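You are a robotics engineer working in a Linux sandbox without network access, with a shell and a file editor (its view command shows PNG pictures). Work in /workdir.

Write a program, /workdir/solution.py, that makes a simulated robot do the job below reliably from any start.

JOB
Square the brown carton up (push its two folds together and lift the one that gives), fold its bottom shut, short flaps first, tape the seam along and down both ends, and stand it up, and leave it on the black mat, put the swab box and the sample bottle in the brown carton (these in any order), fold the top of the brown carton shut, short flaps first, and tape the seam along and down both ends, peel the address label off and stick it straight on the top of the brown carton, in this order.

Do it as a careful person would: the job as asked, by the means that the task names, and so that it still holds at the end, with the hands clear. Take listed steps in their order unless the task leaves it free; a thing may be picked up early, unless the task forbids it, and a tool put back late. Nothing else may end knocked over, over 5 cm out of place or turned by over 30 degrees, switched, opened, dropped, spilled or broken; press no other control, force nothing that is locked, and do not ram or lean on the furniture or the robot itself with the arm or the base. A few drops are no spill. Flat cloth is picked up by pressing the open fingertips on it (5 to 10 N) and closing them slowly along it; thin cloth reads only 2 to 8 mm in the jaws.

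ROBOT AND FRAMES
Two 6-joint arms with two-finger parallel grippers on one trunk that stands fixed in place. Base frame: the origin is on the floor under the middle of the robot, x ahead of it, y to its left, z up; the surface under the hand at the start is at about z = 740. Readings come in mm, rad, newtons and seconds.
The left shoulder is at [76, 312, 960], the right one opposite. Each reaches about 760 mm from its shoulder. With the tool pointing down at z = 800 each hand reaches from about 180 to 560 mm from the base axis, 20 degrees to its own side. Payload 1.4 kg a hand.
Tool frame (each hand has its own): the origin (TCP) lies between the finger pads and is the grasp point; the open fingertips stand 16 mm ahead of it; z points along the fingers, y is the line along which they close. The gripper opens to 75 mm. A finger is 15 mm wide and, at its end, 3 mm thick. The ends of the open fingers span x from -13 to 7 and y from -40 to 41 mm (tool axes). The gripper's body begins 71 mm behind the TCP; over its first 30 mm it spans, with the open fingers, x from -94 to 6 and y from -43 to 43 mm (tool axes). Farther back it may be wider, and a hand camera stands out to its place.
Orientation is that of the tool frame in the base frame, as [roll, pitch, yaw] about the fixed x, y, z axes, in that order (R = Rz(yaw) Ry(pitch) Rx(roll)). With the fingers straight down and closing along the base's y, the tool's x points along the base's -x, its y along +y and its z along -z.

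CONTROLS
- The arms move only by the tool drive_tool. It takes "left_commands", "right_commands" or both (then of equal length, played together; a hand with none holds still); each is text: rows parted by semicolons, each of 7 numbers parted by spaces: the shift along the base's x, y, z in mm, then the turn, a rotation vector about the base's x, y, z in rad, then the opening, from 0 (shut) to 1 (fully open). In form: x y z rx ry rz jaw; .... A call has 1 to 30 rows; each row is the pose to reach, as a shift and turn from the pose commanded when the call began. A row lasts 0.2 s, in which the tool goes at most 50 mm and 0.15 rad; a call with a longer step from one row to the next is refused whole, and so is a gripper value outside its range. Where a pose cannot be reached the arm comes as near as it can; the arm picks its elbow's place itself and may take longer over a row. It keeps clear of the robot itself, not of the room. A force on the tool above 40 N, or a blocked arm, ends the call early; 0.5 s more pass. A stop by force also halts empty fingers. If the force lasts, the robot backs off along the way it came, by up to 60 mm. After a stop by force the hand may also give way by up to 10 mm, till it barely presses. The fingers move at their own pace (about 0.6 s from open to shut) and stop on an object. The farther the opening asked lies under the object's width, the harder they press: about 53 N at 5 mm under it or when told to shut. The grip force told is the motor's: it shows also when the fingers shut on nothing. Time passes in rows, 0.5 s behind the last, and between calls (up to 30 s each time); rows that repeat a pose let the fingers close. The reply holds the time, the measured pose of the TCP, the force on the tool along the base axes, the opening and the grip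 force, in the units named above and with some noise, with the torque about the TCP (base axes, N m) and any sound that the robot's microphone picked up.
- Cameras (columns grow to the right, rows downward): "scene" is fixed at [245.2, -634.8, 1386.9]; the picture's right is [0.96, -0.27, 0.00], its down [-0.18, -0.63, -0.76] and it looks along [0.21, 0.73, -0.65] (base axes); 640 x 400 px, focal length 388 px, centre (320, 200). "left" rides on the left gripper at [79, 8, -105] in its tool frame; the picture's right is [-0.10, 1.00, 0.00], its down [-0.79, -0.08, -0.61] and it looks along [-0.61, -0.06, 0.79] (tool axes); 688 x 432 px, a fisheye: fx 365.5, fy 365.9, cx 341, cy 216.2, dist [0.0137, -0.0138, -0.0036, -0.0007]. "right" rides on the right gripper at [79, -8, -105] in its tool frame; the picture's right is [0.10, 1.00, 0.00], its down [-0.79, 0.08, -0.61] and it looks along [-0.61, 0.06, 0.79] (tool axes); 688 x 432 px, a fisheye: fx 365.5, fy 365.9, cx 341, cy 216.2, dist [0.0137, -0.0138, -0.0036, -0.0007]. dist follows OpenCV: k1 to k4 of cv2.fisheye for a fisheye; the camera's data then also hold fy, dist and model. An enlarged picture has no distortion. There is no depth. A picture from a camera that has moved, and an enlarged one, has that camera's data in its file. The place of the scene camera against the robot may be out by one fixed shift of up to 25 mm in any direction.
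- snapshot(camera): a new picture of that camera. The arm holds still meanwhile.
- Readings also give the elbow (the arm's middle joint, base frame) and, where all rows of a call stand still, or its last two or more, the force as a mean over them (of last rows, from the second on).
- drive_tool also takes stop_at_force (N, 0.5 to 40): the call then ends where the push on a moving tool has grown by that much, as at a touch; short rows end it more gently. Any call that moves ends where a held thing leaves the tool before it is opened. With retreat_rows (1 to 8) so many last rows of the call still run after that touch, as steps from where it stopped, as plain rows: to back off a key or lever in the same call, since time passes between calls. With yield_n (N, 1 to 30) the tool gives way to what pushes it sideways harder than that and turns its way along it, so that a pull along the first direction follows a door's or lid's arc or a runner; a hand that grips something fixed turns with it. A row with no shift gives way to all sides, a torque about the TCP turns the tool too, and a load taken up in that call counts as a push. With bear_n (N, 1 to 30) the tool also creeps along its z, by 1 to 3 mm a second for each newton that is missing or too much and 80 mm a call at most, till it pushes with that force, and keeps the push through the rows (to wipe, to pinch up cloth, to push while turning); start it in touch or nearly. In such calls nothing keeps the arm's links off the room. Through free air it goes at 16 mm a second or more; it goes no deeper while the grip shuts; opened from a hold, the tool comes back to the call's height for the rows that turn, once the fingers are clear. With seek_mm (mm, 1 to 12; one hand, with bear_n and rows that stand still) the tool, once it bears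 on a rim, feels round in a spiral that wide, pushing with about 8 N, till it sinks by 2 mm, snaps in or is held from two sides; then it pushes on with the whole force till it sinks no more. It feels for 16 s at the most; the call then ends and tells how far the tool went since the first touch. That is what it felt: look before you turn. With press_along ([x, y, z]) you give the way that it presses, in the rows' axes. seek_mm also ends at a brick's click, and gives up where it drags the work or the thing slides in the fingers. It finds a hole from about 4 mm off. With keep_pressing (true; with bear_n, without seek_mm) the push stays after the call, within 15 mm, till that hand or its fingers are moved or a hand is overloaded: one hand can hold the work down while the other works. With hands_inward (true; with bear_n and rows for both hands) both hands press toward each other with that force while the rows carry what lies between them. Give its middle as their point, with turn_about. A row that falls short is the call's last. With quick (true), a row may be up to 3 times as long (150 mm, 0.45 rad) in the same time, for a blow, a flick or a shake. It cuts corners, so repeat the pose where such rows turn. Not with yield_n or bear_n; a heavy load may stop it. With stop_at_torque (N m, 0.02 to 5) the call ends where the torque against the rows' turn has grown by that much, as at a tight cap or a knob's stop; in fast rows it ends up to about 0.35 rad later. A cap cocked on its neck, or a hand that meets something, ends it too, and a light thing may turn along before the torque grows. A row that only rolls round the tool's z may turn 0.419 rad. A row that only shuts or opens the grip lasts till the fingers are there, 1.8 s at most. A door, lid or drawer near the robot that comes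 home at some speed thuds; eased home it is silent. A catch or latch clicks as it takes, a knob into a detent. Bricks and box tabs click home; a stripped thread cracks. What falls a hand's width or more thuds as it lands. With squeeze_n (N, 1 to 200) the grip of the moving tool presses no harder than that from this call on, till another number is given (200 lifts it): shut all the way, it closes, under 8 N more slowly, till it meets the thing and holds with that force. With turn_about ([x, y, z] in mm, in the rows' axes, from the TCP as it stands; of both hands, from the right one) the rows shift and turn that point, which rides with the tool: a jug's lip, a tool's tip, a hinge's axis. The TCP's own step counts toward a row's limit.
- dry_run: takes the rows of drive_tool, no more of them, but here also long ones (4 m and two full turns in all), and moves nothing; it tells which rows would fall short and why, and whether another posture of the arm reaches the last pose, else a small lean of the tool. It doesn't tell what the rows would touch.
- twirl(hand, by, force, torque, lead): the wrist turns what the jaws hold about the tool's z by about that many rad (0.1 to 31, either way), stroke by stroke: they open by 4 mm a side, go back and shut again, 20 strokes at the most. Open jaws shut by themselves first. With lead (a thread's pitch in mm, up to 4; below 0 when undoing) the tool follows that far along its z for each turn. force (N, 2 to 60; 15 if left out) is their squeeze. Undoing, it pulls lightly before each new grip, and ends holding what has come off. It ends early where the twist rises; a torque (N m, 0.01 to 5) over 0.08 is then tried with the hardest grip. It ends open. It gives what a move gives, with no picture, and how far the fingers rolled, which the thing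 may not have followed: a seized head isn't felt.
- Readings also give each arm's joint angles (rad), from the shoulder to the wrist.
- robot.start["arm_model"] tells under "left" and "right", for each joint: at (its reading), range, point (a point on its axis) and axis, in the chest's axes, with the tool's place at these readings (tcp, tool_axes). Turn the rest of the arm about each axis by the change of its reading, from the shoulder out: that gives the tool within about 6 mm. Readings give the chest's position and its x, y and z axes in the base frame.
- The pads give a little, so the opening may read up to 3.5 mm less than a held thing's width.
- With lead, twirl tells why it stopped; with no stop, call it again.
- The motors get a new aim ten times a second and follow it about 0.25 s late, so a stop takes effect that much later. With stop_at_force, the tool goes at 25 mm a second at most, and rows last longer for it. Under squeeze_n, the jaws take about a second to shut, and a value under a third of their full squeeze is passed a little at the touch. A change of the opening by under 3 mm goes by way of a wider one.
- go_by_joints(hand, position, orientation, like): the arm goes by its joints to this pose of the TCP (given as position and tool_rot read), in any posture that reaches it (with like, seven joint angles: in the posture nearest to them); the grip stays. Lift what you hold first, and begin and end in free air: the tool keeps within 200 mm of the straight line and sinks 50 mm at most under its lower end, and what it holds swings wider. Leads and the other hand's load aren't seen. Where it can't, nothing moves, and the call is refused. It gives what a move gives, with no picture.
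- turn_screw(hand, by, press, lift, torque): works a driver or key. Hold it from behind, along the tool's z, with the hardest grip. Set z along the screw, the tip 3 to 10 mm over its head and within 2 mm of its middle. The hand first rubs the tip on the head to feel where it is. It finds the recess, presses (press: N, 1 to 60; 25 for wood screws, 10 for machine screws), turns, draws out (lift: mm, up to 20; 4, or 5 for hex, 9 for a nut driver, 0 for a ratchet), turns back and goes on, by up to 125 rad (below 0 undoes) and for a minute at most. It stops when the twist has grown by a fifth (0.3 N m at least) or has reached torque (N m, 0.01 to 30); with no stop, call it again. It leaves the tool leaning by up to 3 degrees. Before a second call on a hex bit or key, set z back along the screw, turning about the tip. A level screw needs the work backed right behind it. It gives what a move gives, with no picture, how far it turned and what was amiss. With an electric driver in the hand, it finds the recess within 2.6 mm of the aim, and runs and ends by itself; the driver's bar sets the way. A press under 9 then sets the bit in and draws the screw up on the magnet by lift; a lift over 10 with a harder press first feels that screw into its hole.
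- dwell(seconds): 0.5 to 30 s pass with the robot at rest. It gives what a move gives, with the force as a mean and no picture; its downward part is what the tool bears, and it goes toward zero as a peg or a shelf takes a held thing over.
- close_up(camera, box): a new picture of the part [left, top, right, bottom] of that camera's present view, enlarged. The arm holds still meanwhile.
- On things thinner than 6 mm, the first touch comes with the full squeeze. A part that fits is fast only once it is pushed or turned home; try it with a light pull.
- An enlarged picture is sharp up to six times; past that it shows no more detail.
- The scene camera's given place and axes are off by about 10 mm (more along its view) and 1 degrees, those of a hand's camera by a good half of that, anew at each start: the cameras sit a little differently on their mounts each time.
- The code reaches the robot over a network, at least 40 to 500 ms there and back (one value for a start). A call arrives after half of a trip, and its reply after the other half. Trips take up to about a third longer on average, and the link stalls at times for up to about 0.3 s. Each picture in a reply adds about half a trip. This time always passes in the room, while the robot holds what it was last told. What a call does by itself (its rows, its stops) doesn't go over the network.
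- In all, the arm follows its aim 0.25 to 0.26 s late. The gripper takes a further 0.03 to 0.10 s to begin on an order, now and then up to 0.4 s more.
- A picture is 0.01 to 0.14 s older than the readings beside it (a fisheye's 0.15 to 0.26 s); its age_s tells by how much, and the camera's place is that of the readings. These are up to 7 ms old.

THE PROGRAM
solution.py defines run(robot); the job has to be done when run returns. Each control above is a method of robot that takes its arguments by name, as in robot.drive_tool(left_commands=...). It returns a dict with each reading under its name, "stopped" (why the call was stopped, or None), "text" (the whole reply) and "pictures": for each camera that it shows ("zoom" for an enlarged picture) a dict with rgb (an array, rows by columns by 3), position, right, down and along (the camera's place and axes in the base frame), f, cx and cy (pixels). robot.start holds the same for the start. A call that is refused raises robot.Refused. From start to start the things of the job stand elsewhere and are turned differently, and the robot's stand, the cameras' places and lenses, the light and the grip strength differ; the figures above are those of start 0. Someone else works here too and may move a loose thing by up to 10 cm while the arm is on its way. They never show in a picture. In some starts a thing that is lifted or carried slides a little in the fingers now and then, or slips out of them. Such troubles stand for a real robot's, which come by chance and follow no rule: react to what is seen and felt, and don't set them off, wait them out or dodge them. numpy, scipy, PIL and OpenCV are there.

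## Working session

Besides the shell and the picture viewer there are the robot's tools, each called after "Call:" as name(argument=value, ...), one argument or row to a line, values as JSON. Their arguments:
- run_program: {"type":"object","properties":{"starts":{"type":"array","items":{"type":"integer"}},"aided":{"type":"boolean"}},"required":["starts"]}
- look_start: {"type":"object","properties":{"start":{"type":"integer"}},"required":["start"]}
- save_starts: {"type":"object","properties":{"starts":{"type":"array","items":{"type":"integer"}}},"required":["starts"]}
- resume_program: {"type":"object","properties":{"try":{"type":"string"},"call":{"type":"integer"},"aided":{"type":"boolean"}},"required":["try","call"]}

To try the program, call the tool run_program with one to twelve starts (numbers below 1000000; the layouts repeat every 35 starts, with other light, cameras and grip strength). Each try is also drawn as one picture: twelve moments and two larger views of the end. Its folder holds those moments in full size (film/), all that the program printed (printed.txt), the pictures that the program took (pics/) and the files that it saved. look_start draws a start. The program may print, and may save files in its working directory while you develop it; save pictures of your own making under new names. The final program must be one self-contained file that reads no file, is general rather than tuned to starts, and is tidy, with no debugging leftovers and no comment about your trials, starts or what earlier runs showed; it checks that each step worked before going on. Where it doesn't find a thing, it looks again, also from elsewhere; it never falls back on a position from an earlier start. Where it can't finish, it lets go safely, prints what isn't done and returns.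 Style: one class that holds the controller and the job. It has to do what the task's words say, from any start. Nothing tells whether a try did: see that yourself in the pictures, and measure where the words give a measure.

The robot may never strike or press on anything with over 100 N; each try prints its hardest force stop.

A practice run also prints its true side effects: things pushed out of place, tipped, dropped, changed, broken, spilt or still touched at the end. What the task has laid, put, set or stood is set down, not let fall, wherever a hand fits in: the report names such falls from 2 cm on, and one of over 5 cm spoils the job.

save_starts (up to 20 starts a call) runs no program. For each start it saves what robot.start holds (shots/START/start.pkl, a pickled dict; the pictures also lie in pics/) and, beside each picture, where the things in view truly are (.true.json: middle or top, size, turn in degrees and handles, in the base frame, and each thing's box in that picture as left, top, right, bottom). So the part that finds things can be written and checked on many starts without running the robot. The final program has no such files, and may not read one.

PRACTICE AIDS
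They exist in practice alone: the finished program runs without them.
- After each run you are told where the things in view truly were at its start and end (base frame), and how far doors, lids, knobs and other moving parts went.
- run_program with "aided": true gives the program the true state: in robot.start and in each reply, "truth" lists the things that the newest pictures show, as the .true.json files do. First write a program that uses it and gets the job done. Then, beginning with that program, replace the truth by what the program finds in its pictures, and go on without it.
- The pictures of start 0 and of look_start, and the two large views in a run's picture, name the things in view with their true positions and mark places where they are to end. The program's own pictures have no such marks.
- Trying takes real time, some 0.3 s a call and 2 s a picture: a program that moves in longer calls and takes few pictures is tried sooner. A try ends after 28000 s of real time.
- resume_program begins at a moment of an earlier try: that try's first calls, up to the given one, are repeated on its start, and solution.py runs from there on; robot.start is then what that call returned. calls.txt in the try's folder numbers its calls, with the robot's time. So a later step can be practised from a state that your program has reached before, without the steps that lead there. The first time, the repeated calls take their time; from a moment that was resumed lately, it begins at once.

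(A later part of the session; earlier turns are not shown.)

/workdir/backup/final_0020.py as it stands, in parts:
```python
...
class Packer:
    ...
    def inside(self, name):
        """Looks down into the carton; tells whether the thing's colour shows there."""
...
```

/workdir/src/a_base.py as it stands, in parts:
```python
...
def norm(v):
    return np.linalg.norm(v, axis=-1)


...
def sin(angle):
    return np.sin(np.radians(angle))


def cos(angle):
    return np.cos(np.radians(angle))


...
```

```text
truly, at the start (base frame, mm): brown carton middle [321.0, 80.0, 744.0], turned -84.0 degrees; black mat top [335.0, 0.0, 742.0], turned -90.0 degrees; swab box middle [353.0, 259.0, 760.0], turned -20.0 degrees; brown carton inside top [277.0, 75.0, 815.0], turned -84.0 degrees; sample bottle middle [221.0, 312.0, 777.0], turned -179.0 degrees; address label middle [526.0, 285.0, 815.0], turned -92.0 degrees; brown carton back bottom flap middle [249.0, -68.0, 753.0], turned to 0.0 degrees (shut 90.0, open 0.0); brown carton back wall middle [335.0, -59.0, 753.0], turned to 178.0 degrees (shut 90.0, open 0.0); brown carton front bottom flap middle [235.0, 71.0, 744.0], turned to 0.0 degrees (shut 90.0, open 0.0); brown carton left bottom flap middle [236.0, 101.0, 750.0], turned to 0.0 degrees (shut 90.0, open 0.0); brown carton left wall middle [318.0, 110.0, 750.0], turned to 2.0 degrees (shut 90.0, open 0.0); brown carton back top flap middle [421.0, -50.0, 753.0], turned to 0.0 degrees (shut 90.0, open 0.0); brown carton front top flap middle [407.0, 89.0, 744.0], turned to 0.0 degrees (shut 90.0, open 0.0); brown carton left top flap middle [400.0, 118.0, 750.0], turned to 0.0 degrees (shut 90.0, open 0.0); label feeder middle [552.0, 284.0, 777.0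], turned -92.0 degrees; red tape gun middle [403.0, -287.0, 769.0], turned 14.0 degrees
truly, at the end (base frame, mm): brown carton middle [454.0, -65.0, 794.0], turned -89.0 degrees; black mat top [335.0, 0.0, 742.0], turned -90.0 degrees; address label middle [378.0, -67.0, 847.0], turned -177.0 degrees; green tea towel middle [308.0, -476.0, 757.0]; brown carton right top flap middle [382.0, -134.0, 840.0], turned to 92.2 degrees (shut 90.0, open 0.0); brown carton right wall middle [384.0, -169.0, 794.0], turned to 88.9 degrees (shut 90.0, open 0.0); red tape gun middle [398.0, -289.0, 769.0], turned 15.0 degrees; brown carton back top flap middle [346.0, -69.0, 845.0], turned to 90.3 degrees (shut 90.0, open 0.0); brown carton back wall middle [310.0, -70.0, 794.0], turned to 91.1 degrees (shut 90.0, open 0.0); brown carton front top flap middle [418.0, -65.0, 845.0], turned to 90.3 degrees (shut 90.0, open 0.0); brown carton left wall middle [380.0, 34.0, 794.0], turned to 88.9 degrees (shut 90.0, open 0.0); brown carton left top flap middle [381.0, -1.0, 841.0], turned to 90.0 degrees (shut 90.0, open 0.0); label feeder middle [552.0, 284.0, 777.0], turned -92.0 degrees; red cloth middle [277.0, -662.0, 757.0]; blue cloth middle [434.0, -639.0, 757.0]
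truly, parts that move: brown carton back bottom flap turns from 90 (shut) to 0 (open) degrees: 0 at the start, 0 to 90.4 on the way, 90 at the end; brown carton back wall turns from 90 (shut) to 0 (open) degrees: 178 at the start, 45 to 178 on the way, 91.1 at the end; brown carton front bottom flap turns from 90 (shut) to 0 (open) degrees: 0 at the start, 0 to 90.4 on the way, 90 at the end; brown carton left bottom flap turns from 90 (shut) to 0 (open) degrees: 0 at the start, 0 to 150.5 on the way, 89.7 at the end; brown carton left wall turns from 90 (shut) to 0 (open) degrees: 2 at the start, 2 to 135 on the way, 88.9 at the end; brown carton back top flap turns from 90 (shut) to 0 (open) degrees: 0 at the start, -1.8 to 90.5 on the way, 90.3 at the end; brown carton front top flap turns from 90 (shut) to 0 (open) degrees: 0 at the start, -0.5 to 90.5 on the way, 90.3 at the end; brown carton left top flap turns from 90 (shut) to 0 (open) degrees: 0 at the start, -1.3 to 136.4 on the way, 90 at the end
Trouble: the right hand finds no free way

start 147: the program ran to its end; ended at 1254 s after 575 calls; force stops 0; side effects: none; picture: runs/108_start147/film.png
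truly, at the start (base frame, mm): brown carton middle [402.0, -6.0, 744.0], turned -91.0 degrees; black mat top [385.0, 0.0, 742.0], turned -90.0 degrees; swab box middle [379.0, 278.0, 760.0], turned 112.0 degrees; brown carton inside top [357.0, -5.0, 815.0], turned -91.0 degrees; sample bottle middle [251.0, 243.0, 777.0], turned -80.0 degrees; address label middle [564.0, 248.0, 815.0], turned -73.0 degrees; brown carton front bottom flap middle [316.0, -4.0, 744.0], turned to 0.0 degrees (shut 90.0, open 0.0); brown carton left bottom flap middle [320.0, 26.0, 750.0], turned to 0.0 degrees (shut 90.0, open 0.0); brown carton back bottom flap middle [313.0, -144.0, 753.0], turned to 0.0 degrees (shut 90.0, open 0.0); brown carton left wall middle [403.0, 24.0, 750.0], turned to 2.0 degrees (shut 90.0, open 0.0); brown carton back wall middle [400.0, -146.0, 753.0], turned to 178.0 degrees (shut 90.0, open 0.0); brown carton left top flap middle [485.0, 23.0, 750.0], turned to 0.0 degrees (shut 90.0, open 0.0); brown carton front top flap middle [488.0, -7.0, 744.0], turned to 0.0 degrees (shut 90.0, open 0.0); brown carton back top flap middle [486.0, -147.0, 753.0], turned to 0.0 degrees (shut 90.0, open 0.0); label feeder middle [588.0, 256.0, 777.0], turned -73.0 degrees; red tape gun middle [466.0, -333.0, 769.0], turned 0.0 degrees
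truly, at the end (base frame, mm): brown carton middle [506.0, -63.0, 794.0], turned -89.0 degrees; black mat top [385.0, 0.0, 742.0], turned -90.0 degrees; address label middle [434.0, -70.0, 847.0], turned -176.0 degrees; green tea towel middle [358.0, -476.0, 757.0]; brown carton right top flap middle [436.0, -132.0, 841.0], turned to 90.3 degrees (shut 90.0, open 0.0); brown carton right wall middle [437.0, -168.0, 794.0], turned to 88.9 degrees (shut 90.0, open 0.0); red tape gun middle [462.0, -332.0, 769.0], turned 1.0 degrees; brown carton back top flap middle [398.0, -68.0, 845.0], turned to 90.3 degrees (shut 90.0, open 0.0); brown carton back wall middle [363.0, -69.0, 794.0], turned to 91.1 degrees (shut 90.0, open 0.0); brown carton front top flap middle [471.0, -64.0, 845.0], turned to 90.2 degrees (shut 90.0, open 0.0); brown carton left wall middle [432.0, 36.0, 794.0], turned to 88.9 degrees (shut 90.0, open 0.0); brown carton left top flap middle [434.0, 0.0, 841.0], turned to 90.0 degrees (shut 90.0, open 0.0); red cloth middle [327.0, -662.0, 757.0]; label feeder middle [588.0, 256.0, 777.0], turned -72.0 degrees
truly, parts that move: brown carton front bottom flap turns from 90 (shut) to 0 (open) degrees: 0 at the start, 0 to 90.5 on the way, 90 at the end; brown carton left bottom flap turns from 90 (shut) to 0 (open) degrees: 0 at the start, -0.8 to 148.9 on the way, 89.7 at the end; brown carton back bottom flap turns from 90 (shut) to 0 (open) degrees: 0 at the start, 0 to 90.4 on the way, 90 at the end; brown carton left wall turns from 90 (shut) to 0 (open) degrees: 2 at the start, 2 to 135 on the way, 88.9 at the end; brown carton back wall turns from 90 (shut) to 0 (open) degrees: 178 at the start, 45 to 178 on the way, 91.1 at the end; brown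 carton left top flap turns from 90 (shut) to 0 (open) degrees: 0 at the start, -1.5 to 136.3 on the way, 90 at the end; brown carton front top flap turns from 90 (shut) to 0 (open) degrees: 0 at the start, 0 to 90.4 on the way, 90.2 at the end; brown carton back top flap turns from 90 (shut) to 0 (open) degrees: 0 at the start, -1.1 to 90.4 on the way, 90.3 at the end
Trouble: a move was cut short: out of reach
Trouble: a move was cut short: out of reach

start 148: the program ran to its end; ended at 1326 s after 575 calls; force stops 1, the hardest at 40 N; side effects: none; picture: runs/108_start148/film.png
truly, at the start (base frame, mm): brown carton middle [430.0, 70.0, 744.0], turned -90.0 degrees; black mat top [435.0, 0.0, 742.0], turned -90.0 degrees; swab box middle [503.0, 287.0, 760.0], turned 88.0 degrees; brown carton inside top [385.0, 70.0, 815.0], turned -90.0 degrees; sample bottle middle [363.0, 324.0, 777.0], turned 83.0 degrees; address label middle [590.0, 275.0, 815.0], turned -90.0 degrees; brown carton back bottom flap middle [344.0, -70.0, 753.0], turned to 0.0 degrees (shut 90.0, open 0.0); brown carton right bottom flap middle [348.0, -100.0, 746.0], turned to -0.0 degrees (shut 90.0, open 0.0); brown carton front bottom flap middle [344.0, 70.0, 744.0], turned to 0.0 degrees (shut 90.0, open 0.0); brown carton left bottom flap middle [348.0, 100.0, 750.0], turned to 0.0 degrees (shut 90.0, open 0.0); brown carton back wall middle [430.0, -70.0, 753.0], turned to 178.0 degrees (shut 90.0, open 0.0); brown carton right wall middle [430.0, -100.0, 746.0], turned to 2.0 degrees (shut 90.0, open 0.0); brown carton left wall middle [430.0, 100.0, 750.0], turned to 2.0 degrees (shut 90.0, open 0.0); brown carton back top flap middle [516.0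, -70.0, 753.0], turned to 0.0 degrees (shut 90.0, open 0.0); brown carton right top flap middle [512.0, -100.0, 746.0], turned to -0.0 degrees (shut 90.0, open 0.0); brown carton front top flap middle [516.0, 70.0, 744.0], turned to 0.0 degrees (shut 90.0, open 0.0)
truly, at the end (base frame, mm): brown carton middle [534.0, -65.0, 794.0], turned -89.0 degrees; black mat top [435.0, 0.0, 742.0], turned -90.0 degrees; address label middle [462.0, -68.0, 847.0], turned -178.0 degrees; green tea towel middle [408.0, -476.0, 757.0]; brown carton right top flap middle [462.0, -133.0, 841.0], turned to 90.8 degrees (shut 90.0, open 0.0); brown carton right wall middle [463.0, -169.0, 794.0], turned to 89.0 degrees (shut 90.0, open 0.0); red tape gun middle [465.0, -296.0, 769.0], turned 11.0 degrees; brown carton back top flap middle [426.0, -68.0, 845.0], turned to 90.3 degrees (shut 90.0, open 0.0); brown carton back wall middle [390.0, -68.0, 794.0], turned to 91.0 degrees (shut 90.0, open 0.0); brown carton front top flap middle [498.0, -65.0, 845.0], turned to 90.3 degrees (shut 90.0, open 0.0); brown carton left wall middle [461.0, 35.0, 794.0], turned to 89.0 degrees (shut 90.0, open 0.0); brown carton left top flap middle [462.0, -1.0, 841.0], turned to 90.0 degrees (shut 90.0, open 0.0); red cloth middle [377.0, -662.0, 757.0]; label feeder middle [616.0, 275.0, 777.0], turned -90.0 degrees
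truly, parts that move: brown carton back bottom flap turns from 90 (shut) to 0 (open) degrees: 0 at the start, -1.5 to 90.4 on the way, 90 at the end; brown carton right bottom flap turns from 90 (shut) to 0 (open) degrees: -0 at the start, -0 to 149.7 on the way, 89.7 at the end; brown carton front bottom flap turns from 90 (shut) to 0 (open) degrees: 0 at the start, -1.5 to 90.5 on the way, 90 at the end; brown carton left bottom flap turns from 90 (shut) to 0 (open) degrees: 0 at the start, 0 to 153.5 on the way, 89.7 at the end; brown carton back wall turns from 90 (shut) to 0 (open) degrees: 178 at the start, 45 to 178 on the way, 91 at the end; brown carton right wall turns from 90 (shut) to 0 (open) degrees: 2 at the start, 2 to 135 on the way, 89 at the end; brown carton left wall turns from 90 (shut) to 0 (open) degrees: 2 at the start, 2 to 135 on the way, 89 at the end; brown carton back top flap turns from 90 (shut) to 0 (open) degrees: 0 at the start, -0.4 to 90.5 on the way, 90.3 at the end
Trouble: a move was cut short: stopped in row 2 (left hand): the force on the tool passed its limit at 40 N (the readings are from after the stop); the commanded pose is now the measured one
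Trouble: a move was cut short: stopped in row 9 (left hand): the held thing left the tool; the commanded pose is now the measured one
Trouble: a move was cut short: stopped in row 6 (left hand): the held thing left the tool; the commanded pose is now the measured one

start 149: the program ran to its end; ended at 1254 s after 518 calls; force stops 0; side effects: none; picture: runs/108_start149/film.png
truly, at the start (base frame, mm): brown carton middle [437.0, -39.0, 744.0], turned -91.0 degrees; black mat top [435.0, -50.0, 742.0], turned -90.0 degrees; swab box middle [478.0, 220.0, 760.0], turned -127.0 degrees; brown carton inside top [392.0, -38.0, 815.0], turned -91.0 degrees; sample bottle middle [366.0, 220.0, 777.0], turned 110.0 degrees; address label middle [590.0, 225.0, 815.0], turned -90.0 degrees; brown carton front bottom flap middle [351.0, -37.0, 744.0], turned to 0.0 degrees (shut 90.0, open 0.0); brown carton left bottom flap middle [355.0, -7.0, 750.0], turned to 0.0 degrees (shut 90.0, open 0.0); brown carton back bottom flap middle [348.0, -177.0, 753.0], turned to 0.0 degrees (shut 90.0, open 0.0); brown carton right bottom flap middle [352.0, -207.0, 746.0], turned to -0.0 degrees (shut 90.0, open 0.0); brown carton left wall middle [438.0, -9.0, 750.0], turned to 2.0 degrees (shut 90.0, open 0.0); brown carton back wall middle [435.0, -179.0, 753.0], turned to 178.0 degrees (shut 90.0, open 0.0); brown carton right wall middle [434.0, -209.0, 746.0], turned to 2.0 degrees (shut 90.0, open 0.0); brown carton left top flap middle [520.0, -10.0, 750.0], turned to 0.0 degrees (shut 90.0, open 0.0); brown carton front top flap middle [523.0, -40.0, 744.0], turned to 0.0 degrees (shut 90.0, open 0.0); brown carton back top flap middle [521.0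, -180.0, 753.0], turned to 0.0 degrees (shut 90.0, open 0.0)
truly, at the end (base frame, mm): brown carton middle [528.0, -54.0, 794.0], turned -87.0 degrees; address label middle [456.0, -63.0, 847.0], turned -175.0 degrees; red tape gun middle [456.0, -347.0, 769.0], turned 13.0 degrees; brown carton right top flap middle [459.0, -125.0, 841.0], turned to 90.1 degrees (shut 90.0, open 0.0); brown carton right wall middle [461.0, -161.0, 794.0], turned to 88.7 degrees (shut 90.0, open 0.0); green tea towel middle [408.0, -526.0, 757.0]; brown carton back top flap middle [420.0, -62.0, 845.0], turned to 90.3 degrees (shut 90.0, open 0.0); brown carton back wall middle [384.0, -64.0, 794.0], turned to 91.3 degrees (shut 90.0, open 0.0); brown carton front top flap middle [492.0, -56.0, 845.0], turned to 90.3 degrees (shut 90.0, open 0.0); brown carton left wall middle [450.0, 43.0, 794.0], turned to 88.7 degrees (shut 90.0, open 0.0); brown carton left top flap middle [453.0, 7.0, 841.0], turned to 90.0 degrees (shut 90.0, open 0.0)
truly, parts that move: brown carton front bottom flap turns from 90 (shut) to 0 (open) degrees: 0 at the start, 0 to 90.4 on the way, 90 at the end; brown carton left bottom flap turns from 90 (shut) to 0 (open) degrees: 0 at the start, -0.9 to 151.8 on the way, 89.7 at the end; brown carton back bottom flap turns from 90 (shut) to 0 (open) degrees: 0 at the start, 0 to 90.4 on the way, 90 at the end; brown carton right bottom flap turns from 90 (shut) to 0 (open) degrees: -0 at the start, -0.5 to 152.5 on the way, 89.7 at the end; brown carton left wall turns from 90 (shut) to 0 (open) degrees: 2 at the start, 2 to 135 on the way, 88.7 at the end; brown carton back wall turns from 90 (shut) to 0 (open) degrees: 178 at the start, 45 to 178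 on the way, 91.3 at the end; brown carton right wall turns from 90 (shut) to 0 (open) degrees: 2 at the start, 2 to 135 on the way, 88.7 at the end; brown carton left top flap turns from 90 (shut) to 0 (open) degrees: 0 at the start, -1.2 to 136.3 on the way, 90 at the end

start 150: the program ran to its end; ended at 1109 s after 522 calls; force stops 0; side effects: none; picture: runs/108_start150/film.png
truly, at the start (base frame, mm): brown carton middle [456.0, 59.0, 744.0], turned -69.0 degrees; black mat top [485.0, 0.0, 742.0], turned -90.0 degrees; swab box middle [549.0, 243.0, 760.0], turned 3.0 degrees; brown carton inside top [414.0, 43.0, 815.0], turned -69.0 degrees; sample bottle middle [382.0, 289.0, 777.0], turned 124.0 degrees; address label middle [653.0, 289.0, 815.0], turned -90.0 degrees; brown carton front bottom flap middle [375.0, 28.0, 744.0], turned to 0.0 degrees (shut 90.0, open 0.0); brown carton left bottom flap middle [368.0, 58.0, 750.0], turned to 0.0 degrees (shut 90.0, open 0.0); brown carton back bottom flap middle [425.0, -102.0, 753.0], turned to 0.0 degrees (shut 90.0, open 0.0); brown carton right bottom flap middle [440.0, -129.0, 746.0], turned to -0.0 degrees (shut 90.0, open 0.0); brown carton left wall middle [445.0, 87.0, 750.0], turned to 2.0 degrees (shut 90.0, open 0.0); brown carton back wall middle [506.0, -71.0, 753.0], turned to 178.0 degrees (shut 90.0, open 0.0); brown carton left top flap middle [522.0, 117.0, 750.0], turned to 0.0 degrees (shut 90.0, open 0.0); brown carton right wall middle [517.0, -100.0, 746.0], turned to 2.0 degrees (shut 90.0, open 0.0); brown carton front top flap middle [536.0, 90.0, 744.0], turned to 0.0 degrees (shut 90.0, open 0.0); label feeder middle [679.0, 289.0, 777.0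], turned -90.0 degrees
truly, at the end (base frame, mm): brown carton middle [518.0, -66.0, 794.0], turned -88.0 degrees; address label middle [447.0, -73.0, 847.0], turned -176.0 degrees; brown carton right top flap middle [448.0, -138.0, 841.0], turned to 90.1 degrees (shut 90.0, open 0.0); brown carton right wall middle [451.0, -174.0, 794.0], turned to 87.2 degrees (shut 90.0, open 0.0); brown carton back top flap middle [411.0, -77.0, 845.0], turned to 90.3 degrees (shut 90.0, open 0.0); brown carton back wall middle [375.0, -78.0, 794.0], turned to 92.8 degrees (shut 90.0, open 0.0); green tea towel middle [458.0, -476.0, 757.0]; brown carton front top flap middle [483.0, -67.0, 845.0], turned to 90.3 degrees (shut 90.0, open 0.0); red tape gun middle [537.0, -293.0, 769.0], turned 13.0 degrees; brown carton left wall middle [443.0, 30.0, 794.0], turned to 87.2 degrees (shut 90.0, open 0.0); brown carton left top flap middle [446.0, -6.0, 841.0], turned to 90.0 degrees (shut 90.0, open 0.0)
truly, parts that move: brown carton front bottom flap turns from 90 (shut) to 0 (open) degrees: 0 at the start, 0 to 90.4 on the way, 90 at the end; brown carton left bottom flap turns from 90 (shut) to 0 (open) degrees: 0 at the start, 0 to 150.1 on the way, 89.7 at the end; brown carton back bottom flap turns from 90 (shut) to 0 (open) degrees: 0 at the start, 0 to 90.3 on the way, 90 at the end; brown carton right bottom flap turns from 90 (shut) to 0 (open) degrees: -0 at the start, -0 to 150.6 on the way, 89.7 at the end; brown carton left wall turns from 90 (shut) to 0 (open) degrees: 2 at the start, 2 to 135 on the way, 87.2 at the end; brown carton back wall turns from 90 (shut) to 0 (open) degrees: 178 at the start, 45 to 178 on the way, 92.8 at the end; brown carton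 left top flap turns from 90 (shut) to 0 (open) degrees: 0 at the start, -1.2 to 136.4 on the way, 90 at the end; brown carton right wall turns from 90 (shut) to 0 (open) degrees: 2 at the start, 2 to 135 on the way, 87.2 at the end

start 151: the program ran to its end; ended at 1345 s after 529 calls; force stops 0; side effects: none; picture: runs/108_start151/film.png
truly, at the start (base frame, mm): brown carton middle [509.0, -41.0, 744.0], turned -118.0 degrees; black mat top [485.0, -50.0, 742.0], turned -90.0 degrees; swab box middle [504.0, 236.0, 760.0], turned 103.0 degrees; brown carton inside top [470.0, -20.0, 815.0], turned -118.0 degrees; sample bottle middle [418.0, 257.0, 777.0], turned -122.0 degrees; address label middle [618.0, 231.0, 815.0], turned -97.0 degrees; brown carton back bottom flap middle [367.0, -123.0, 753.0], turned to 0.0 degrees (shut 90.0, open 0.0); brown carton right bottom flap middle [356.0, -152.0, 746.0], turned to -0.0 degrees (shut 90.0, open 0.0); brown carton back wall middle [443.0, -164.0, 753.0], turned to 178.0 degrees (shut 90.0, open 0.0); brown carton front bottom flap middle [433.0, 0.0, 744.0], turned to 0.0 degrees (shut 90.0, open 0.0); brown carton left bottom flap middle [450.0, 25.0, 750.0], turned to 0.0 degrees (shut 90.0, open 0.0); brown carton left wall middle [523.0, -14.0, 750.0], turned to 2.0 degrees (shut 90.0, open 0.0); brown carton back top flap middle [519.0, -205.0, 753.0], turned to 0.0 degrees (shut 90.0, open 0.0); brown carton front top flap middle [585.0, -82.0, 744.0], turned to 0.0 degrees (shut 90.0, open 0.0); brown carton left top flap middle [596.0, -53.0, 750.0], turned to 0.0 degrees (shut 90.0, open 0.0); red tape gun middle [587.0, -352.0, 769.0], turned 10.0 degrees
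truly, at the end (base frame, mm): brown carton middle [522.0, -57.0, 794.0], turned -88.0 degrees; address label middle [449.0, -63.0, 847.0], turned -178.0 degrees; brown carton right top flap middle [451.0, -126.0, 841.0], turned to 90.5 degrees (shut 90.0, open 0.0); brown carton right wall middle [453.0, -162.0, 794.0], turned to 88.9 degrees (shut 90.0, open 0.0); brown carton back top flap middle [414.0, -62.0, 845.0], turned to 90.3 degrees (shut 90.0, open 0.0); brown carton back wall middle [378.0, -63.0, 794.0], turned to 91.1 degrees (shut 90.0, open 0.0); green tea towel middle [458.0, -526.0, 757.0]; brown carton front top flap middle [486.0, -58.0, 845.0], turned to 90.3 degrees (shut 90.0, open 0.0); brown carton left wall middle [447.0, 42.0, 794.0], turned to 88.9 degrees (shut 90.0, open 0.0); brown carton left top flap middle [448.0, 6.0, 841.0], turned to 90.0 degrees (shut 90.0, open 0.0); red tape gun middle [583.0, -353.0, 769.0], turned 11.0 degrees
truly, parts that move: brown carton back bottom flap turns from 90 (shut) to 0 (open) degrees: 0 at the start, 0 to 90.4 on the way, 90 at the end; brown carton right bottom flap turns from 90 (shut) to 0 (open) degrees: -0 at the start, -0 to 150.8 on the way, 89.7 at the end; brown carton back wall turns from 90 (shut) to 0 (open) degrees: 178 at the start, 45 to 178 on the way, 91.1 at the end; brown carton front bottom flap turns from 90 (shut) to 0 (open) degrees: 0 at the start, 0 to 90.4 on the way, 90 at the end; brown carton left bottom flap turns from 90 (shut) to 0 (open) degrees: 0 at the start, 0 to 151.3 on the way, 89.7 at the end; brown carton left wall turns from 90 (shut) to 0 (open) degrees: 2 at the start, 2 to 135 on the way, 88.9 at the end; brown carton back top flap turns from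 90 (shut) to 0 (open) degrees: 0 at the start, -0.7 to 90.4 on the way, 90.3 at the end; brown carton front top flap turns from 90 (shut) to 0 (open) degrees: 0 at the start, -0.6 to 90.4 on the way, 90.3 at the end
Trouble: a move was cut short: stopped in row 2 (left hand): the held thing left the tool; the commanded pose is now the measured one
```

```bash
cd /workdir; ls runs/108_start140 runs/108_start140/film; ls runs/108_start140/pics | wc -l; ls runs/108_start140/pics | tail -8; python3 -c "
from PIL import Image; import glob
for f in sorted(glob.glob('runs/108_start140/film/*'))[-3:]+['runs/108_start140/film.png']: print(f, Image.open(f).size)"; cat runs/108_start140/printed.txt; head -5 runs/108_start140/calls.txt | cut -c1-200
```

```text
runs/108_start140:
calls.txt
film
film.png
pics
printed.txt
solution.py

runs/108_start140/film:
00_0s.png
01_59s.png
02_99s.png
03_162s.png
04_229s.png
05_363s.png
06_510s.png
07_740s.png
08_866s.png
09_1071s.png
10_1256s.png
11_1544s.png
184
648_left.json
648_left.png
662_right.json
662_right.png
681_left.json
681_left.png
683_right.json
683_right.png
runs/108_start140/film/09_1071s.png (640, 400)
runs/108_start140/film/10_1256s.png (640, 400)
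runs/108_start140/film/11_1544s.png (640, 400)
runs/108_start140/film.png (1280, 1000)
Trouble: a move was cut short: stopped in row 1 (left hand): the held thing left the tool; the commanded pose is now the measured one
Trouble: the tape does not stick
1 0.3 s snapshot
2 7.7 s drive_tool
3 9.0 s drive_tool
4 11.0 s drive_tool
5 11.4 s snapshot
```

View /workdir/runs/108_start140/film.png

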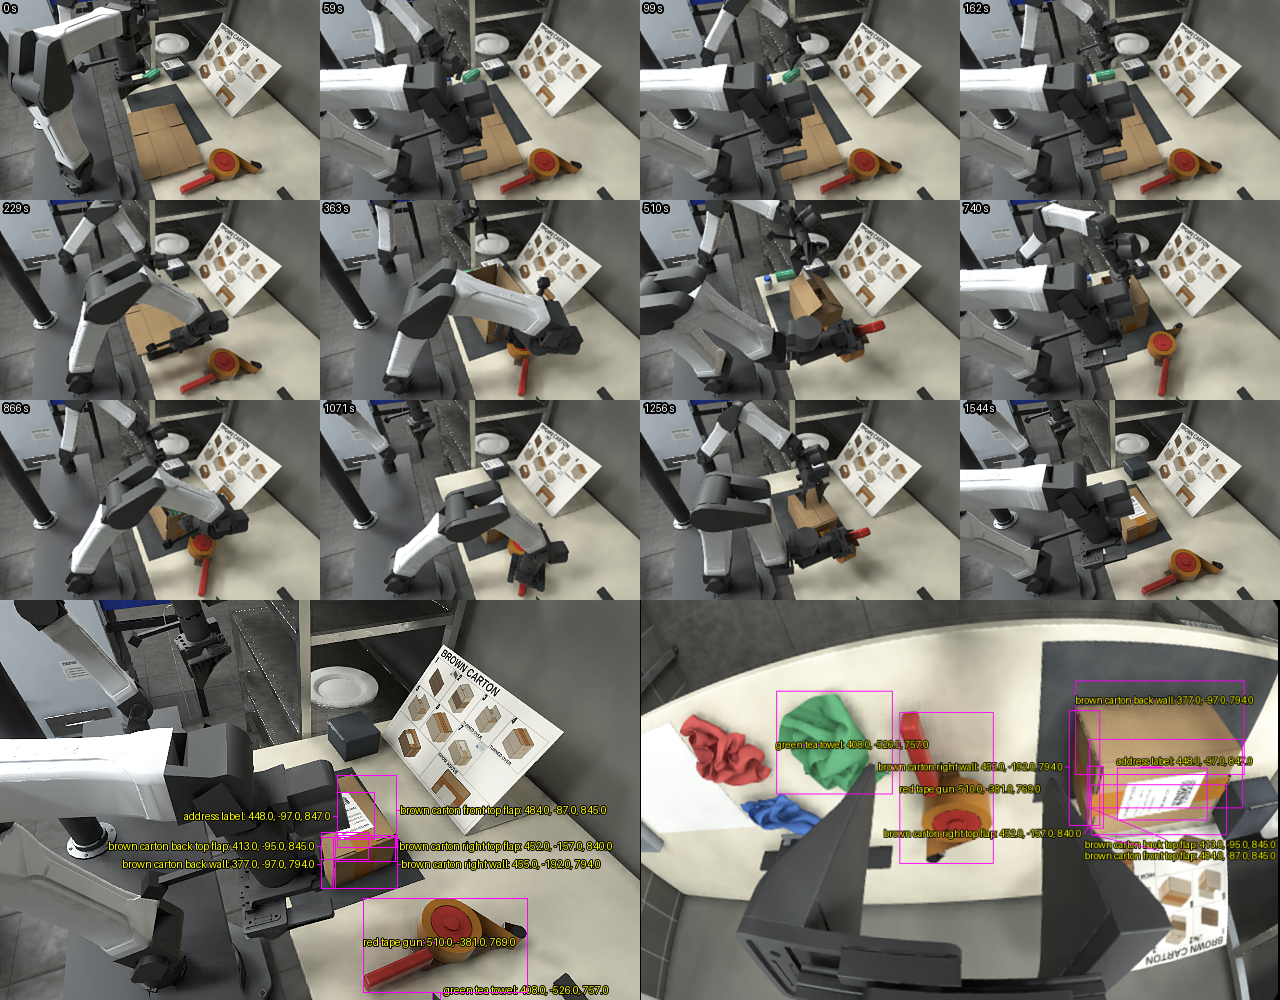

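```bash
cd /workdir; cat > dev/ends.py <<'E'
import sys,glob,json,cv2,numpy as np,re
def crop(f,size=(300,230),z=810):
    im=cv2.imread(f); j=json.load(open(f[:-4]+'.json'))
    R=np.c_[j['right'],j['down'],j['along']]; p=np.array(j['position'])
    # aim: where the ray 22 deg above centre (toward the fingers' opposite) meets the carton: use brown centroid instead
    b,g,r=[np.log(x.astype('f4')+2) for x in cv2.split(cv2.GaussianBlur(im,(0,0),2))]
    m=((r-b)>0.36)&((r-b)<0.95)&(r>3.9)
    n,lab,st,ce=cv2.connectedComponentsWithStats(cv2.morphologyEx(m.astype('u1'),cv2.MORPH_CLOSE,np.ones((15,15))))
    k=1+np.argmax(st[1:,4]/(1+(np.hypot(ce[1:,0]-341,ce[1:,1]-150)/150)**2))
    c=ce[k]; v=np.array([(c[0]-j['cx'])/j['f'],(c[1]-j['cy'])/j['f']]); th=np.linalg.norm(v)
    d=R@np.r_[np.sin(th)*v/(th+1e-9),np.cos(th)]
    rt=np.cross(d,[0,0,1]); rt/=np.linalg.norm(rt); dn=np.cross(d,rt)
    N=R.T@np.c_[rt,dn,d]; F=390
    K=np.array([[j['f'],0,j['cx']],[0,j['fy'],j['cy']],[0,0,1]])
    m1,m2=cv2.fisheye.initUndistortRectifyMap(K,np.array(j['dist'],float),N.T,np.array([[F,0,size[0]/2],[0,F,size[1]/2],[0,0,1]]),size,cv2.CV_32FC1)
    o=cv2.remap(im,m1,m2,cv2.INTER_CUBIC)
    cv2.putText(o,f.split('/')[1][4:]+' '+f.split('/')[-1][:-4],(3,14),0,.45,(0,255,255),1,cv2.LINE_AA); return o
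def pics(d): return sorted(glob.glob(d+'/pics/*.png'),key=lambda f:int(f.split('/')[-1].split('_')[0]))
if __name__=='__main__':
    ims=[crop(f) for d in sorted(glob.glob('runs/%s_*'%sys.argv[1])) for f in pics(d)[-2:]]
    while len(ims)%6: ims.append(ims[0]*0)
    cv2.imwrite('view/a.png',np.vstack([np.hstack(ims[i:i+6]) for i in range(0,len(ims),6)]))
E
python3 dev/ends.py 108
```

```text
(no output)
```

View /workdir/view/a.png

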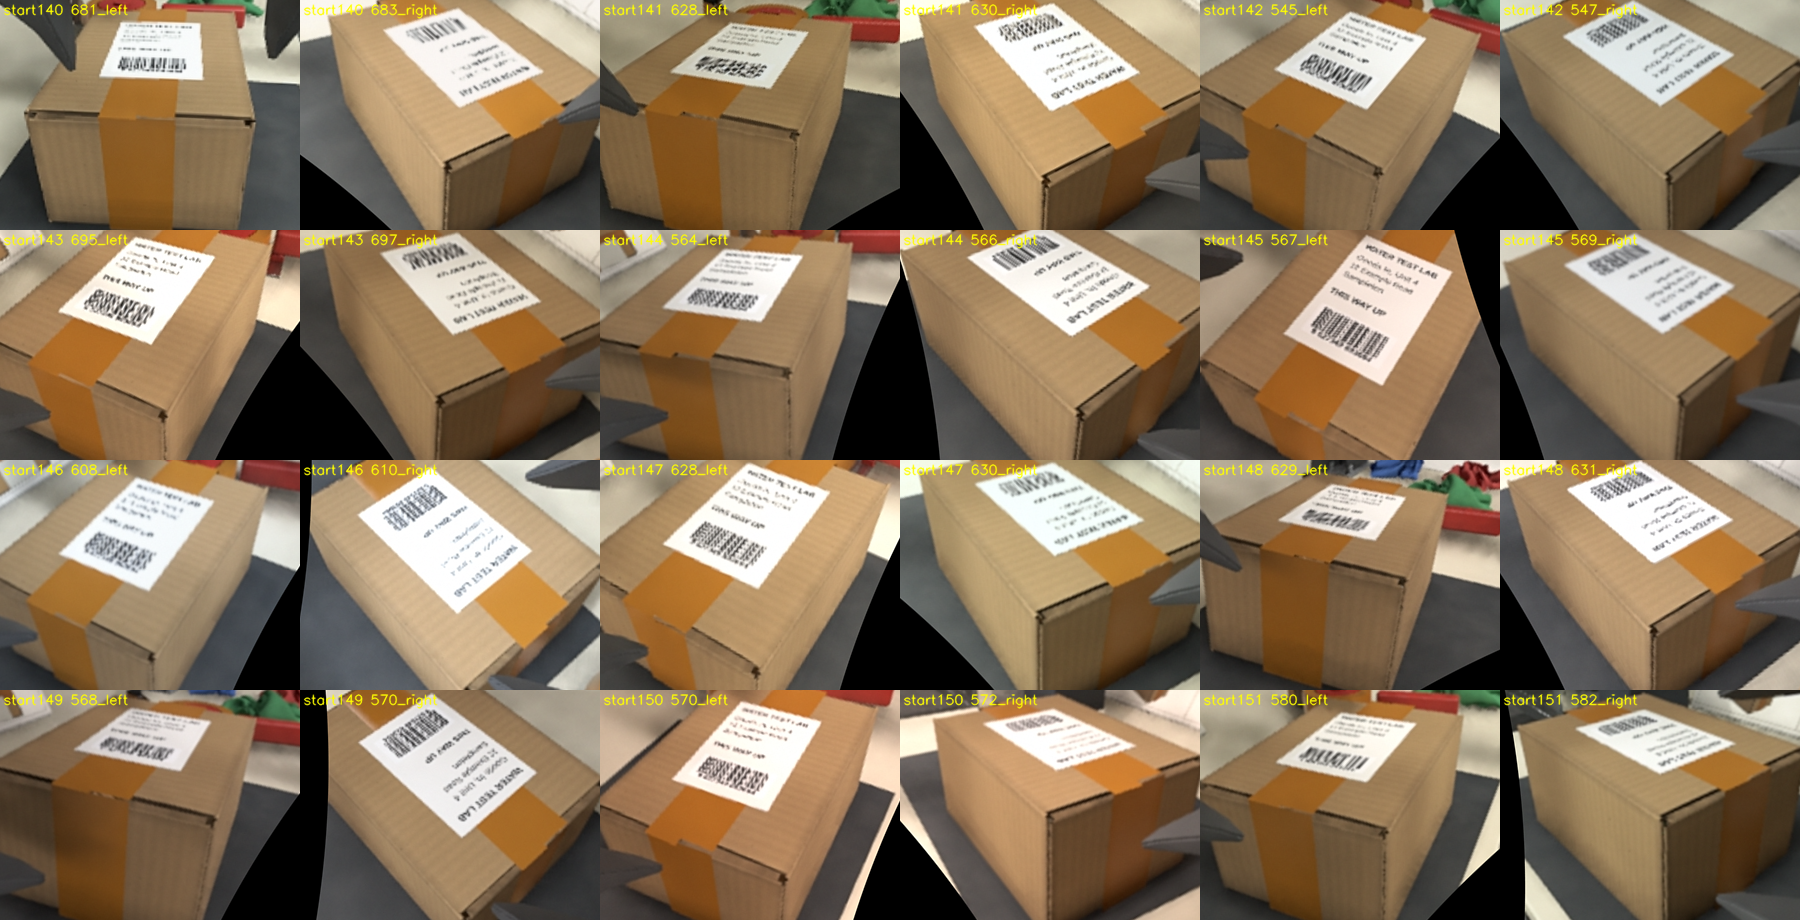

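```bash
cd /workdir; cat > dev/inside.py <<'E'
import sys; sys.path.insert(0,'dev')
from ends import *
ims=[]
for d in sorted(glob.glob('runs/%s_*'%sys.argv[1])):
    P=pics(d); best=None; bottom=None
    for i,f in enumerate(P):
        j=json.load(open(f[:-4]+'.json')); im=cv2.imread(f)
        b,g,r=[np.log(x.astype('f4')+2) for x in cv2.split(cv2.GaussianBlur(im,(0,0),1.2))]
        c=np.s_[20:260,220:460]
        if 'left' in f and j['position'][2]>1070 and j['position'][1]<130 and j['along'][2]<-0.75 and ((g-r)[c]>0.25).sum()>150 and ((b-g)[c]>0.3).sum()>60 and 'left' in P[i-1]: best=f
    ims.append(crop(best) if best else np.zeros((230,300,3),'u1'))
while len(ims)%6: ims.append(ims[0]*0)
cv2.imwrite('view/a.png',np.vstack([np.hstack(ims[i:i+6]) for i in range(0,len(ims),6)]))
E
python3 dev/inside.py 108
```

```text
(no output)
```

View /workdir/view/a.png

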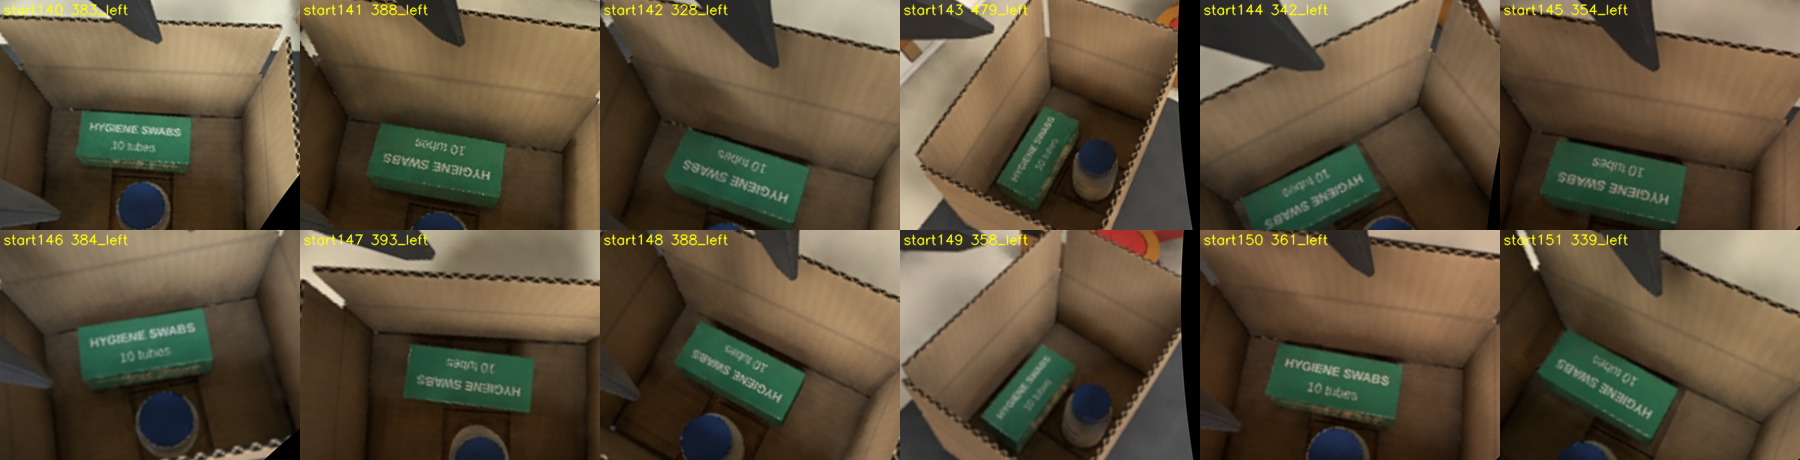

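```bash
cd /workdir
./res -
```

```text
2490 solution.py
```

Call:
run_program(
  starts=[152,156,157,158,161,164,166,168,170,171,172,174],
  aided=true,
)

```text
start 152: the program ran to its end; ended at 1170 s after 495 calls; force stops 0; side effects: none; picture: runs/109_start152/film.png
truly, at the start (base frame, mm): brown carton middle [498.0, -83.0, 744.0], turned -78.0 degrees; black mat top [485.0, -100.0, 742.0], turned -90.0 degrees; swab box middle [372.0, 77.0, 762.0], turned -97.0 degrees; brown carton inside top [454.0, -92.0, 815.0], turned -78.0 degrees; sample bottle middle [485.0, 178.0, 777.0], turned -139.0 degrees; address label middle [627.0, 179.0, 815.0], turned -101.0 degrees; brown carton left bottom flap middle [411.0, -71.0, 750.0], turned to 0.0 degrees (shut 90.0, open 0.0); brown carton front bottom flap middle [413.0, -101.0, 744.0], turned to 0.0 degrees (shut 90.0, open 0.0); brown carton back bottom flap middle [443.0, -238.0, 753.0], turned to 0.0 degrees (shut 90.0, open 0.0); brown carton left wall middle [491.0, -53.0, 750.0], turned to 2.0 degrees (shut 90.0, open 0.0); brown carton back wall middle [527.0, -219.0, 753.0], turned to 178.0 degrees (shut 90.0, open 0.0); brown carton left top flap middle [572.0, -36.0, 750.0], turned to 0.0 degrees (shut 90.0, open 0.0); brown carton front top flap middle [582.0, -64.0, 744.0], turned to 0.0 degrees (shut 90.0, open 0.0); brown carton back top flap middle [612.0, -201.0, 753.0], turned to 0.0 degrees (shut 90.0, open 0.0); red tape gun middle [543.0, -400.0, 769.0], turned 10.0 degrees
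truly, at the end (base frame, mm): brown carton middle [518.0, -70.0, 794.0], turned -88.0 degrees; address label middle [444.0, -78.0, 847.0], turned -177.0 degrees; brown carton right top flap middle [447.0, -141.0, 841.0], turned to 90.3 degrees (shut 90.0, open 0.0); brown carton right wall middle [449.0, -177.0, 794.0], turned to 87.2 degrees (shut 90.0, open 0.0); brown carton back top flap middle [410.0, -80.0, 845.0], turned to 90.3 degrees (shut 90.0, open 0.0); brown carton back wall middle [374.0, -81.0, 794.0], turned to 92.8 degrees (shut 90.0, open 0.0); brown carton front top flap middle [482.0, -71.0, 845.0], turned to 90.3 degrees (shut 90.0, open 0.0); red tape gun middle [541.0, -398.0, 769.0], turned 10.0 degrees; green tea towel middle [458.0, -576.0, 757.0]; brown carton left wall middle [442.0, 27.0, 794.0], turned to 87.2 degrees (shut 90.0, open 0.0); brown carton left top flap middle [445.0, -9.0, 841.0], turned to 90.0 degrees (shut 90.0, open 0.0)
truly, parts that move: brown carton left bottom flap turns from 90 (shut) to 0 (open) degrees: 0 at the start, 0 to 150 on the way, 89.7 at the end; brown carton front bottom flap turns from 90 (shut) to 0 (open) degrees: 0 at the start, 0 to 90.4 on the way, 90 at the end; brown carton back bottom flap turns from 90 (shut) to 0 (open) degrees: 0 at the start, 0 to 90.3 on the way, 90 at the end; brown carton left wall turns from 90 (shut) to 0 (open) degrees: 2 at the start, 2 to 135 on the way, 87.2 at the end; brown carton back wall turns from 90 (shut) to 0 (open) degrees: 178 at the start, 45 to 178 on the way, 92.8 at the end; brown carton left top flap turns from 90 (shut) to 0 (open) degrees: 0 at the start, -0.9 to 136.3 on the way, 90 at the end; brown carton front top flap turns from 90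 (shut) to 0 (open) degrees: 0 at the start, -1.1 to 90.4 on the way, 90.3 at the end; brown carton back top flap turns from 90 (shut) to 0 (open) degrees: 0 at the start, -0.6 to 90.4 on the way, 90.3 at the end

start 156: the program ran to its end; ended at 1366 s after 548 calls; force stops 0; side effects: none; picture: runs/109_start156/film.png
truly, at the start (base frame, mm): brown carton middle [540.0, -203.0, 744.0], turned -116.0 degrees; black mat top [535.0, -150.0, 742.0], turned -90.0 degrees; swab box middle [542.0, 165.0, 760.0], turned 166.0 degrees; brown carton inside top [500.0, -184.0, 815.0], turned -116.0 degrees; sample bottle middle [485.0, 79.0, 777.0], turned -141.0 degrees; address label middle [705.0, 113.0, 815.0], turned -101.0 degrees; brown carton back bottom flap middle [402.0, -292.0, 753.0], turned to 0.0 degrees (shut 90.0, open 0.0); brown carton right bottom flap middle [392.0, -321.0, 746.0], turned to -0.0 degrees (shut 90.0, open 0.0); brown carton front bottom flap middle [462.0, -166.0, 744.0], turned to 0.0 degrees (shut 90.0, open 0.0); brown carton left bottom flap middle [479.0, -141.0, 750.0], turned to 0.0 degrees (shut 90.0, open 0.0); brown carton back wall middle [480.0, -330.0, 753.0], turned to 178.0 degrees (shut 90.0, open 0.0); brown carton left wall middle [553.0, -176.0, 750.0], turned to 2.0 degrees (shut 90.0, open 0.0); brown carton back top flap middle [558.0, -367.0, 753.0], turned to 0.0 degrees (shut 90.0, open 0.0); brown carton front top flap middle [618.0, -240.0, 744.0], turned to 0.0 degrees (shut 90.0, open 0.0); brown carton left top flap middle [627.0, -212.0, 750.0], turned to 0.0 degrees (shut 90.0, open 0.0)
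truly, at the end (base frame, mm): brown carton middle [561.0, -91.0, 794.0], turned -90.0 degrees; address label middle [492.0, -100.0, 847.0], turned 179.0 degrees; brown carton right top flap middle [488.0, -161.0, 839.0], turned to 92.9 degrees (shut 90.0, open 0.0); brown carton right wall middle [490.0, -196.0, 794.0], turned to 87.5 degrees (shut 90.0, open 0.0); brown carton back top flap middle [454.0, -97.0, 845.0], turned to 90.3 degrees (shut 90.0, open 0.0); brown carton back wall middle [418.0, -97.0, 794.0], turned to 92.5 degrees (shut 90.0, open 0.0); brown carton front top flap middle [526.0, -91.0, 845.0], turned to 90.3 degrees (shut 90.0, open 0.0); brown carton left top flap middle [491.0, -28.0, 841.0], turned to 90.0 degrees (shut 90.0, open 0.0)
truly, parts that move: brown carton back bottom flap turns from 90 (shut) to 0 (open) degrees: 0 at the start, 0 to 90.4 on the way, 90 at the end; brown carton right bottom flap turns from 90 (shut) to 0 (open) degrees: -0 at the start, -0 to 153.4 on the way, 89.7 at the end; brown carton front bottom flap turns from 90 (shut) to 0 (open) degrees: 0 at the start, 0 to 90.4 on the way, 90 at the end; brown carton left bottom flap turns from 90 (shut) to 0 (open) degrees: 0 at the start, 0 to 149.8 on the way, 89.7 at the end; brown carton back wall turns from 90 (shut) to 0 (open) degrees: 178 at the start, 45 to 178 on the way, 92.5 at the end; brown carton left wall turns from 90 (shut) to 0 (open) degrees: 2 at the start, 2 to 135 on the way, 87.5 at the end; brown carton back top flap turns from 90 (shut) to 0 (open) degrees: 0 at the start, -0.9 to 90.5 on the way, 90.3 at the end; brown carton front top flap turns from 90 (shut) to 0 (open) degrees: 0 at the start, -0.1 to 90.4 on the way, 90.3 at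 the end

start 157: the program ran to its end; ended at 1334 s after 519 calls; force stops 0; side effects: none; picture: runs/109_start157/film.png
truly, at the start (base frame, mm): brown carton middle [426.0, 51.0, 744.0], turned -79.0 degrees; black mat top [435.0, 0.0, 742.0], turned -90.0 degrees; swab box middle [319.0, 285.0, 760.0], turned -91.0 degrees; brown carton inside top [383.0, 42.0, 815.0], turned -79.0 degrees; sample bottle middle [435.0, 338.0, 777.0], turned 79.0 degrees; address label middle [569.0, 278.0, 815.0], turned -110.0 degrees; brown carton front bottom flap middle [342.0, 35.0, 744.0], turned to 0.0 degrees (shut 90.0, open 0.0); brown carton left bottom flap middle [340.0, 65.0, 750.0], turned to 0.0 degrees (shut 90.0, open 0.0); brown carton back bottom flap middle [368.0, -103.0, 753.0], turned to 0.0 degrees (shut 90.0, open 0.0); brown carton right bottom flap middle [378.0, -132.0, 746.0], turned to -0.0 degrees (shut 90.0, open 0.0); brown carton left wall middle [421.0, 81.0, 750.0], turned to 2.0 degrees (shut 90.0, open 0.0); brown carton back wall middle [453.0, -86.0, 753.0], turned to 178.0 degrees (shut 90.0, open 0.0); brown carton right wall middle [459.0, -116.0, 746.0], turned to 2.0 degrees (shut 90.0, open 0.0); label feeder middle [594.0, 269.0, 777.0], turned -110.0 degrees; brown carton left top flap middle [502.0, 96.0, 750.0], turned to 0.0 degrees (shut 90.0, open 0.0); brown carton front top flap middle [511.0, 67.0, 744.0], turned to 0.0 degrees (shut 90.0, open 0.0)
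truly, at the end (base frame, mm): black mat top [435.0, 0.0, 742.0], turned -90.0 degrees; address label middle [445.0, -82.0, 847.0], turned -176.0 degrees; brown carton right top flap middle [451.0, -147.0, 841.0], turned to 90.5 degrees (shut 90.0, open 0.0); green tea towel middle [406.0, -479.0, 757.0]; brown carton right wall middle [455.0, -182.0, 794.0], turned to 87.9 degrees (shut 90.0, open 0.0); brown carton back top flap middle [410.0, -86.0, 845.0], turned to 90.3 degrees (shut 90.0, open 0.0); brown carton back wall middle [375.0, -89.0, 794.0], turned to 92.1 degrees (shut 90.0, open 0.0); red tape gun middle [495.0, -313.0, 769.0], turned 8.0 degrees; brown carton front top flap middle [482.0, -75.0, 845.0], turned to 90.3 degrees (shut 90.0, open 0.0); brown carton left top flap middle [441.0, -15.0, 841.0], turned to 90.0 degrees (shut 90.0, open 0.0); brown carton left wall middle [437.0, 21.0, 794.0], turned to 87.9 degrees (shut 90.0, open 0.0); red cloth middle [377.0, -662.0, 757.0]; label feeder middle [594.0, 269.0, 777.0], turned -110.0 degrees
truly, parts that move: brown carton front bottom flap turns from 90 (shut) to 0 (open) degrees: 0 at the start, 0 to 90.4 on the way, 90 at the end; brown carton left bottom flap turns from 90 (shut) to 0 (open) degrees: 0 at the start, 0 to 150.7 on the way, 89.7 at the end; brown carton back bottom flap turns from 90 (shut) to 0 (open) degrees: 0 at the start, 0 to 90.4 on the way, 90 at the end; brown carton right bottom flap turns from 90 (shut) to 0 (open) degrees: -0 at the start, -0 to 152.4 on the way, 89.7 at the end; brown carton left wall turns from 90 (shut) to 0 (open) degrees: 2 at the start, 2 to 135 on the way, 87.9 at the end; brown carton back wall turns from 90 (shut) to 0 (open) degrees: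 178 at the start, 45 to 178 on the way, 92.1 at the end; brown carton right wall turns from 90 (shut) to 0 (open) degrees: 2 at the start, 2 to 135 on the way, 87.9 at the end; brown carton left top flap turns from 90 (shut) to 0 (open) degrees: 0 at the start, -1 to 136.4 on the way, 90 at the end

start 158: the program ran to its end; ended at 1260 s after 541 calls; force stops 0; side effects: none; picture: runs/109_start158/film.png
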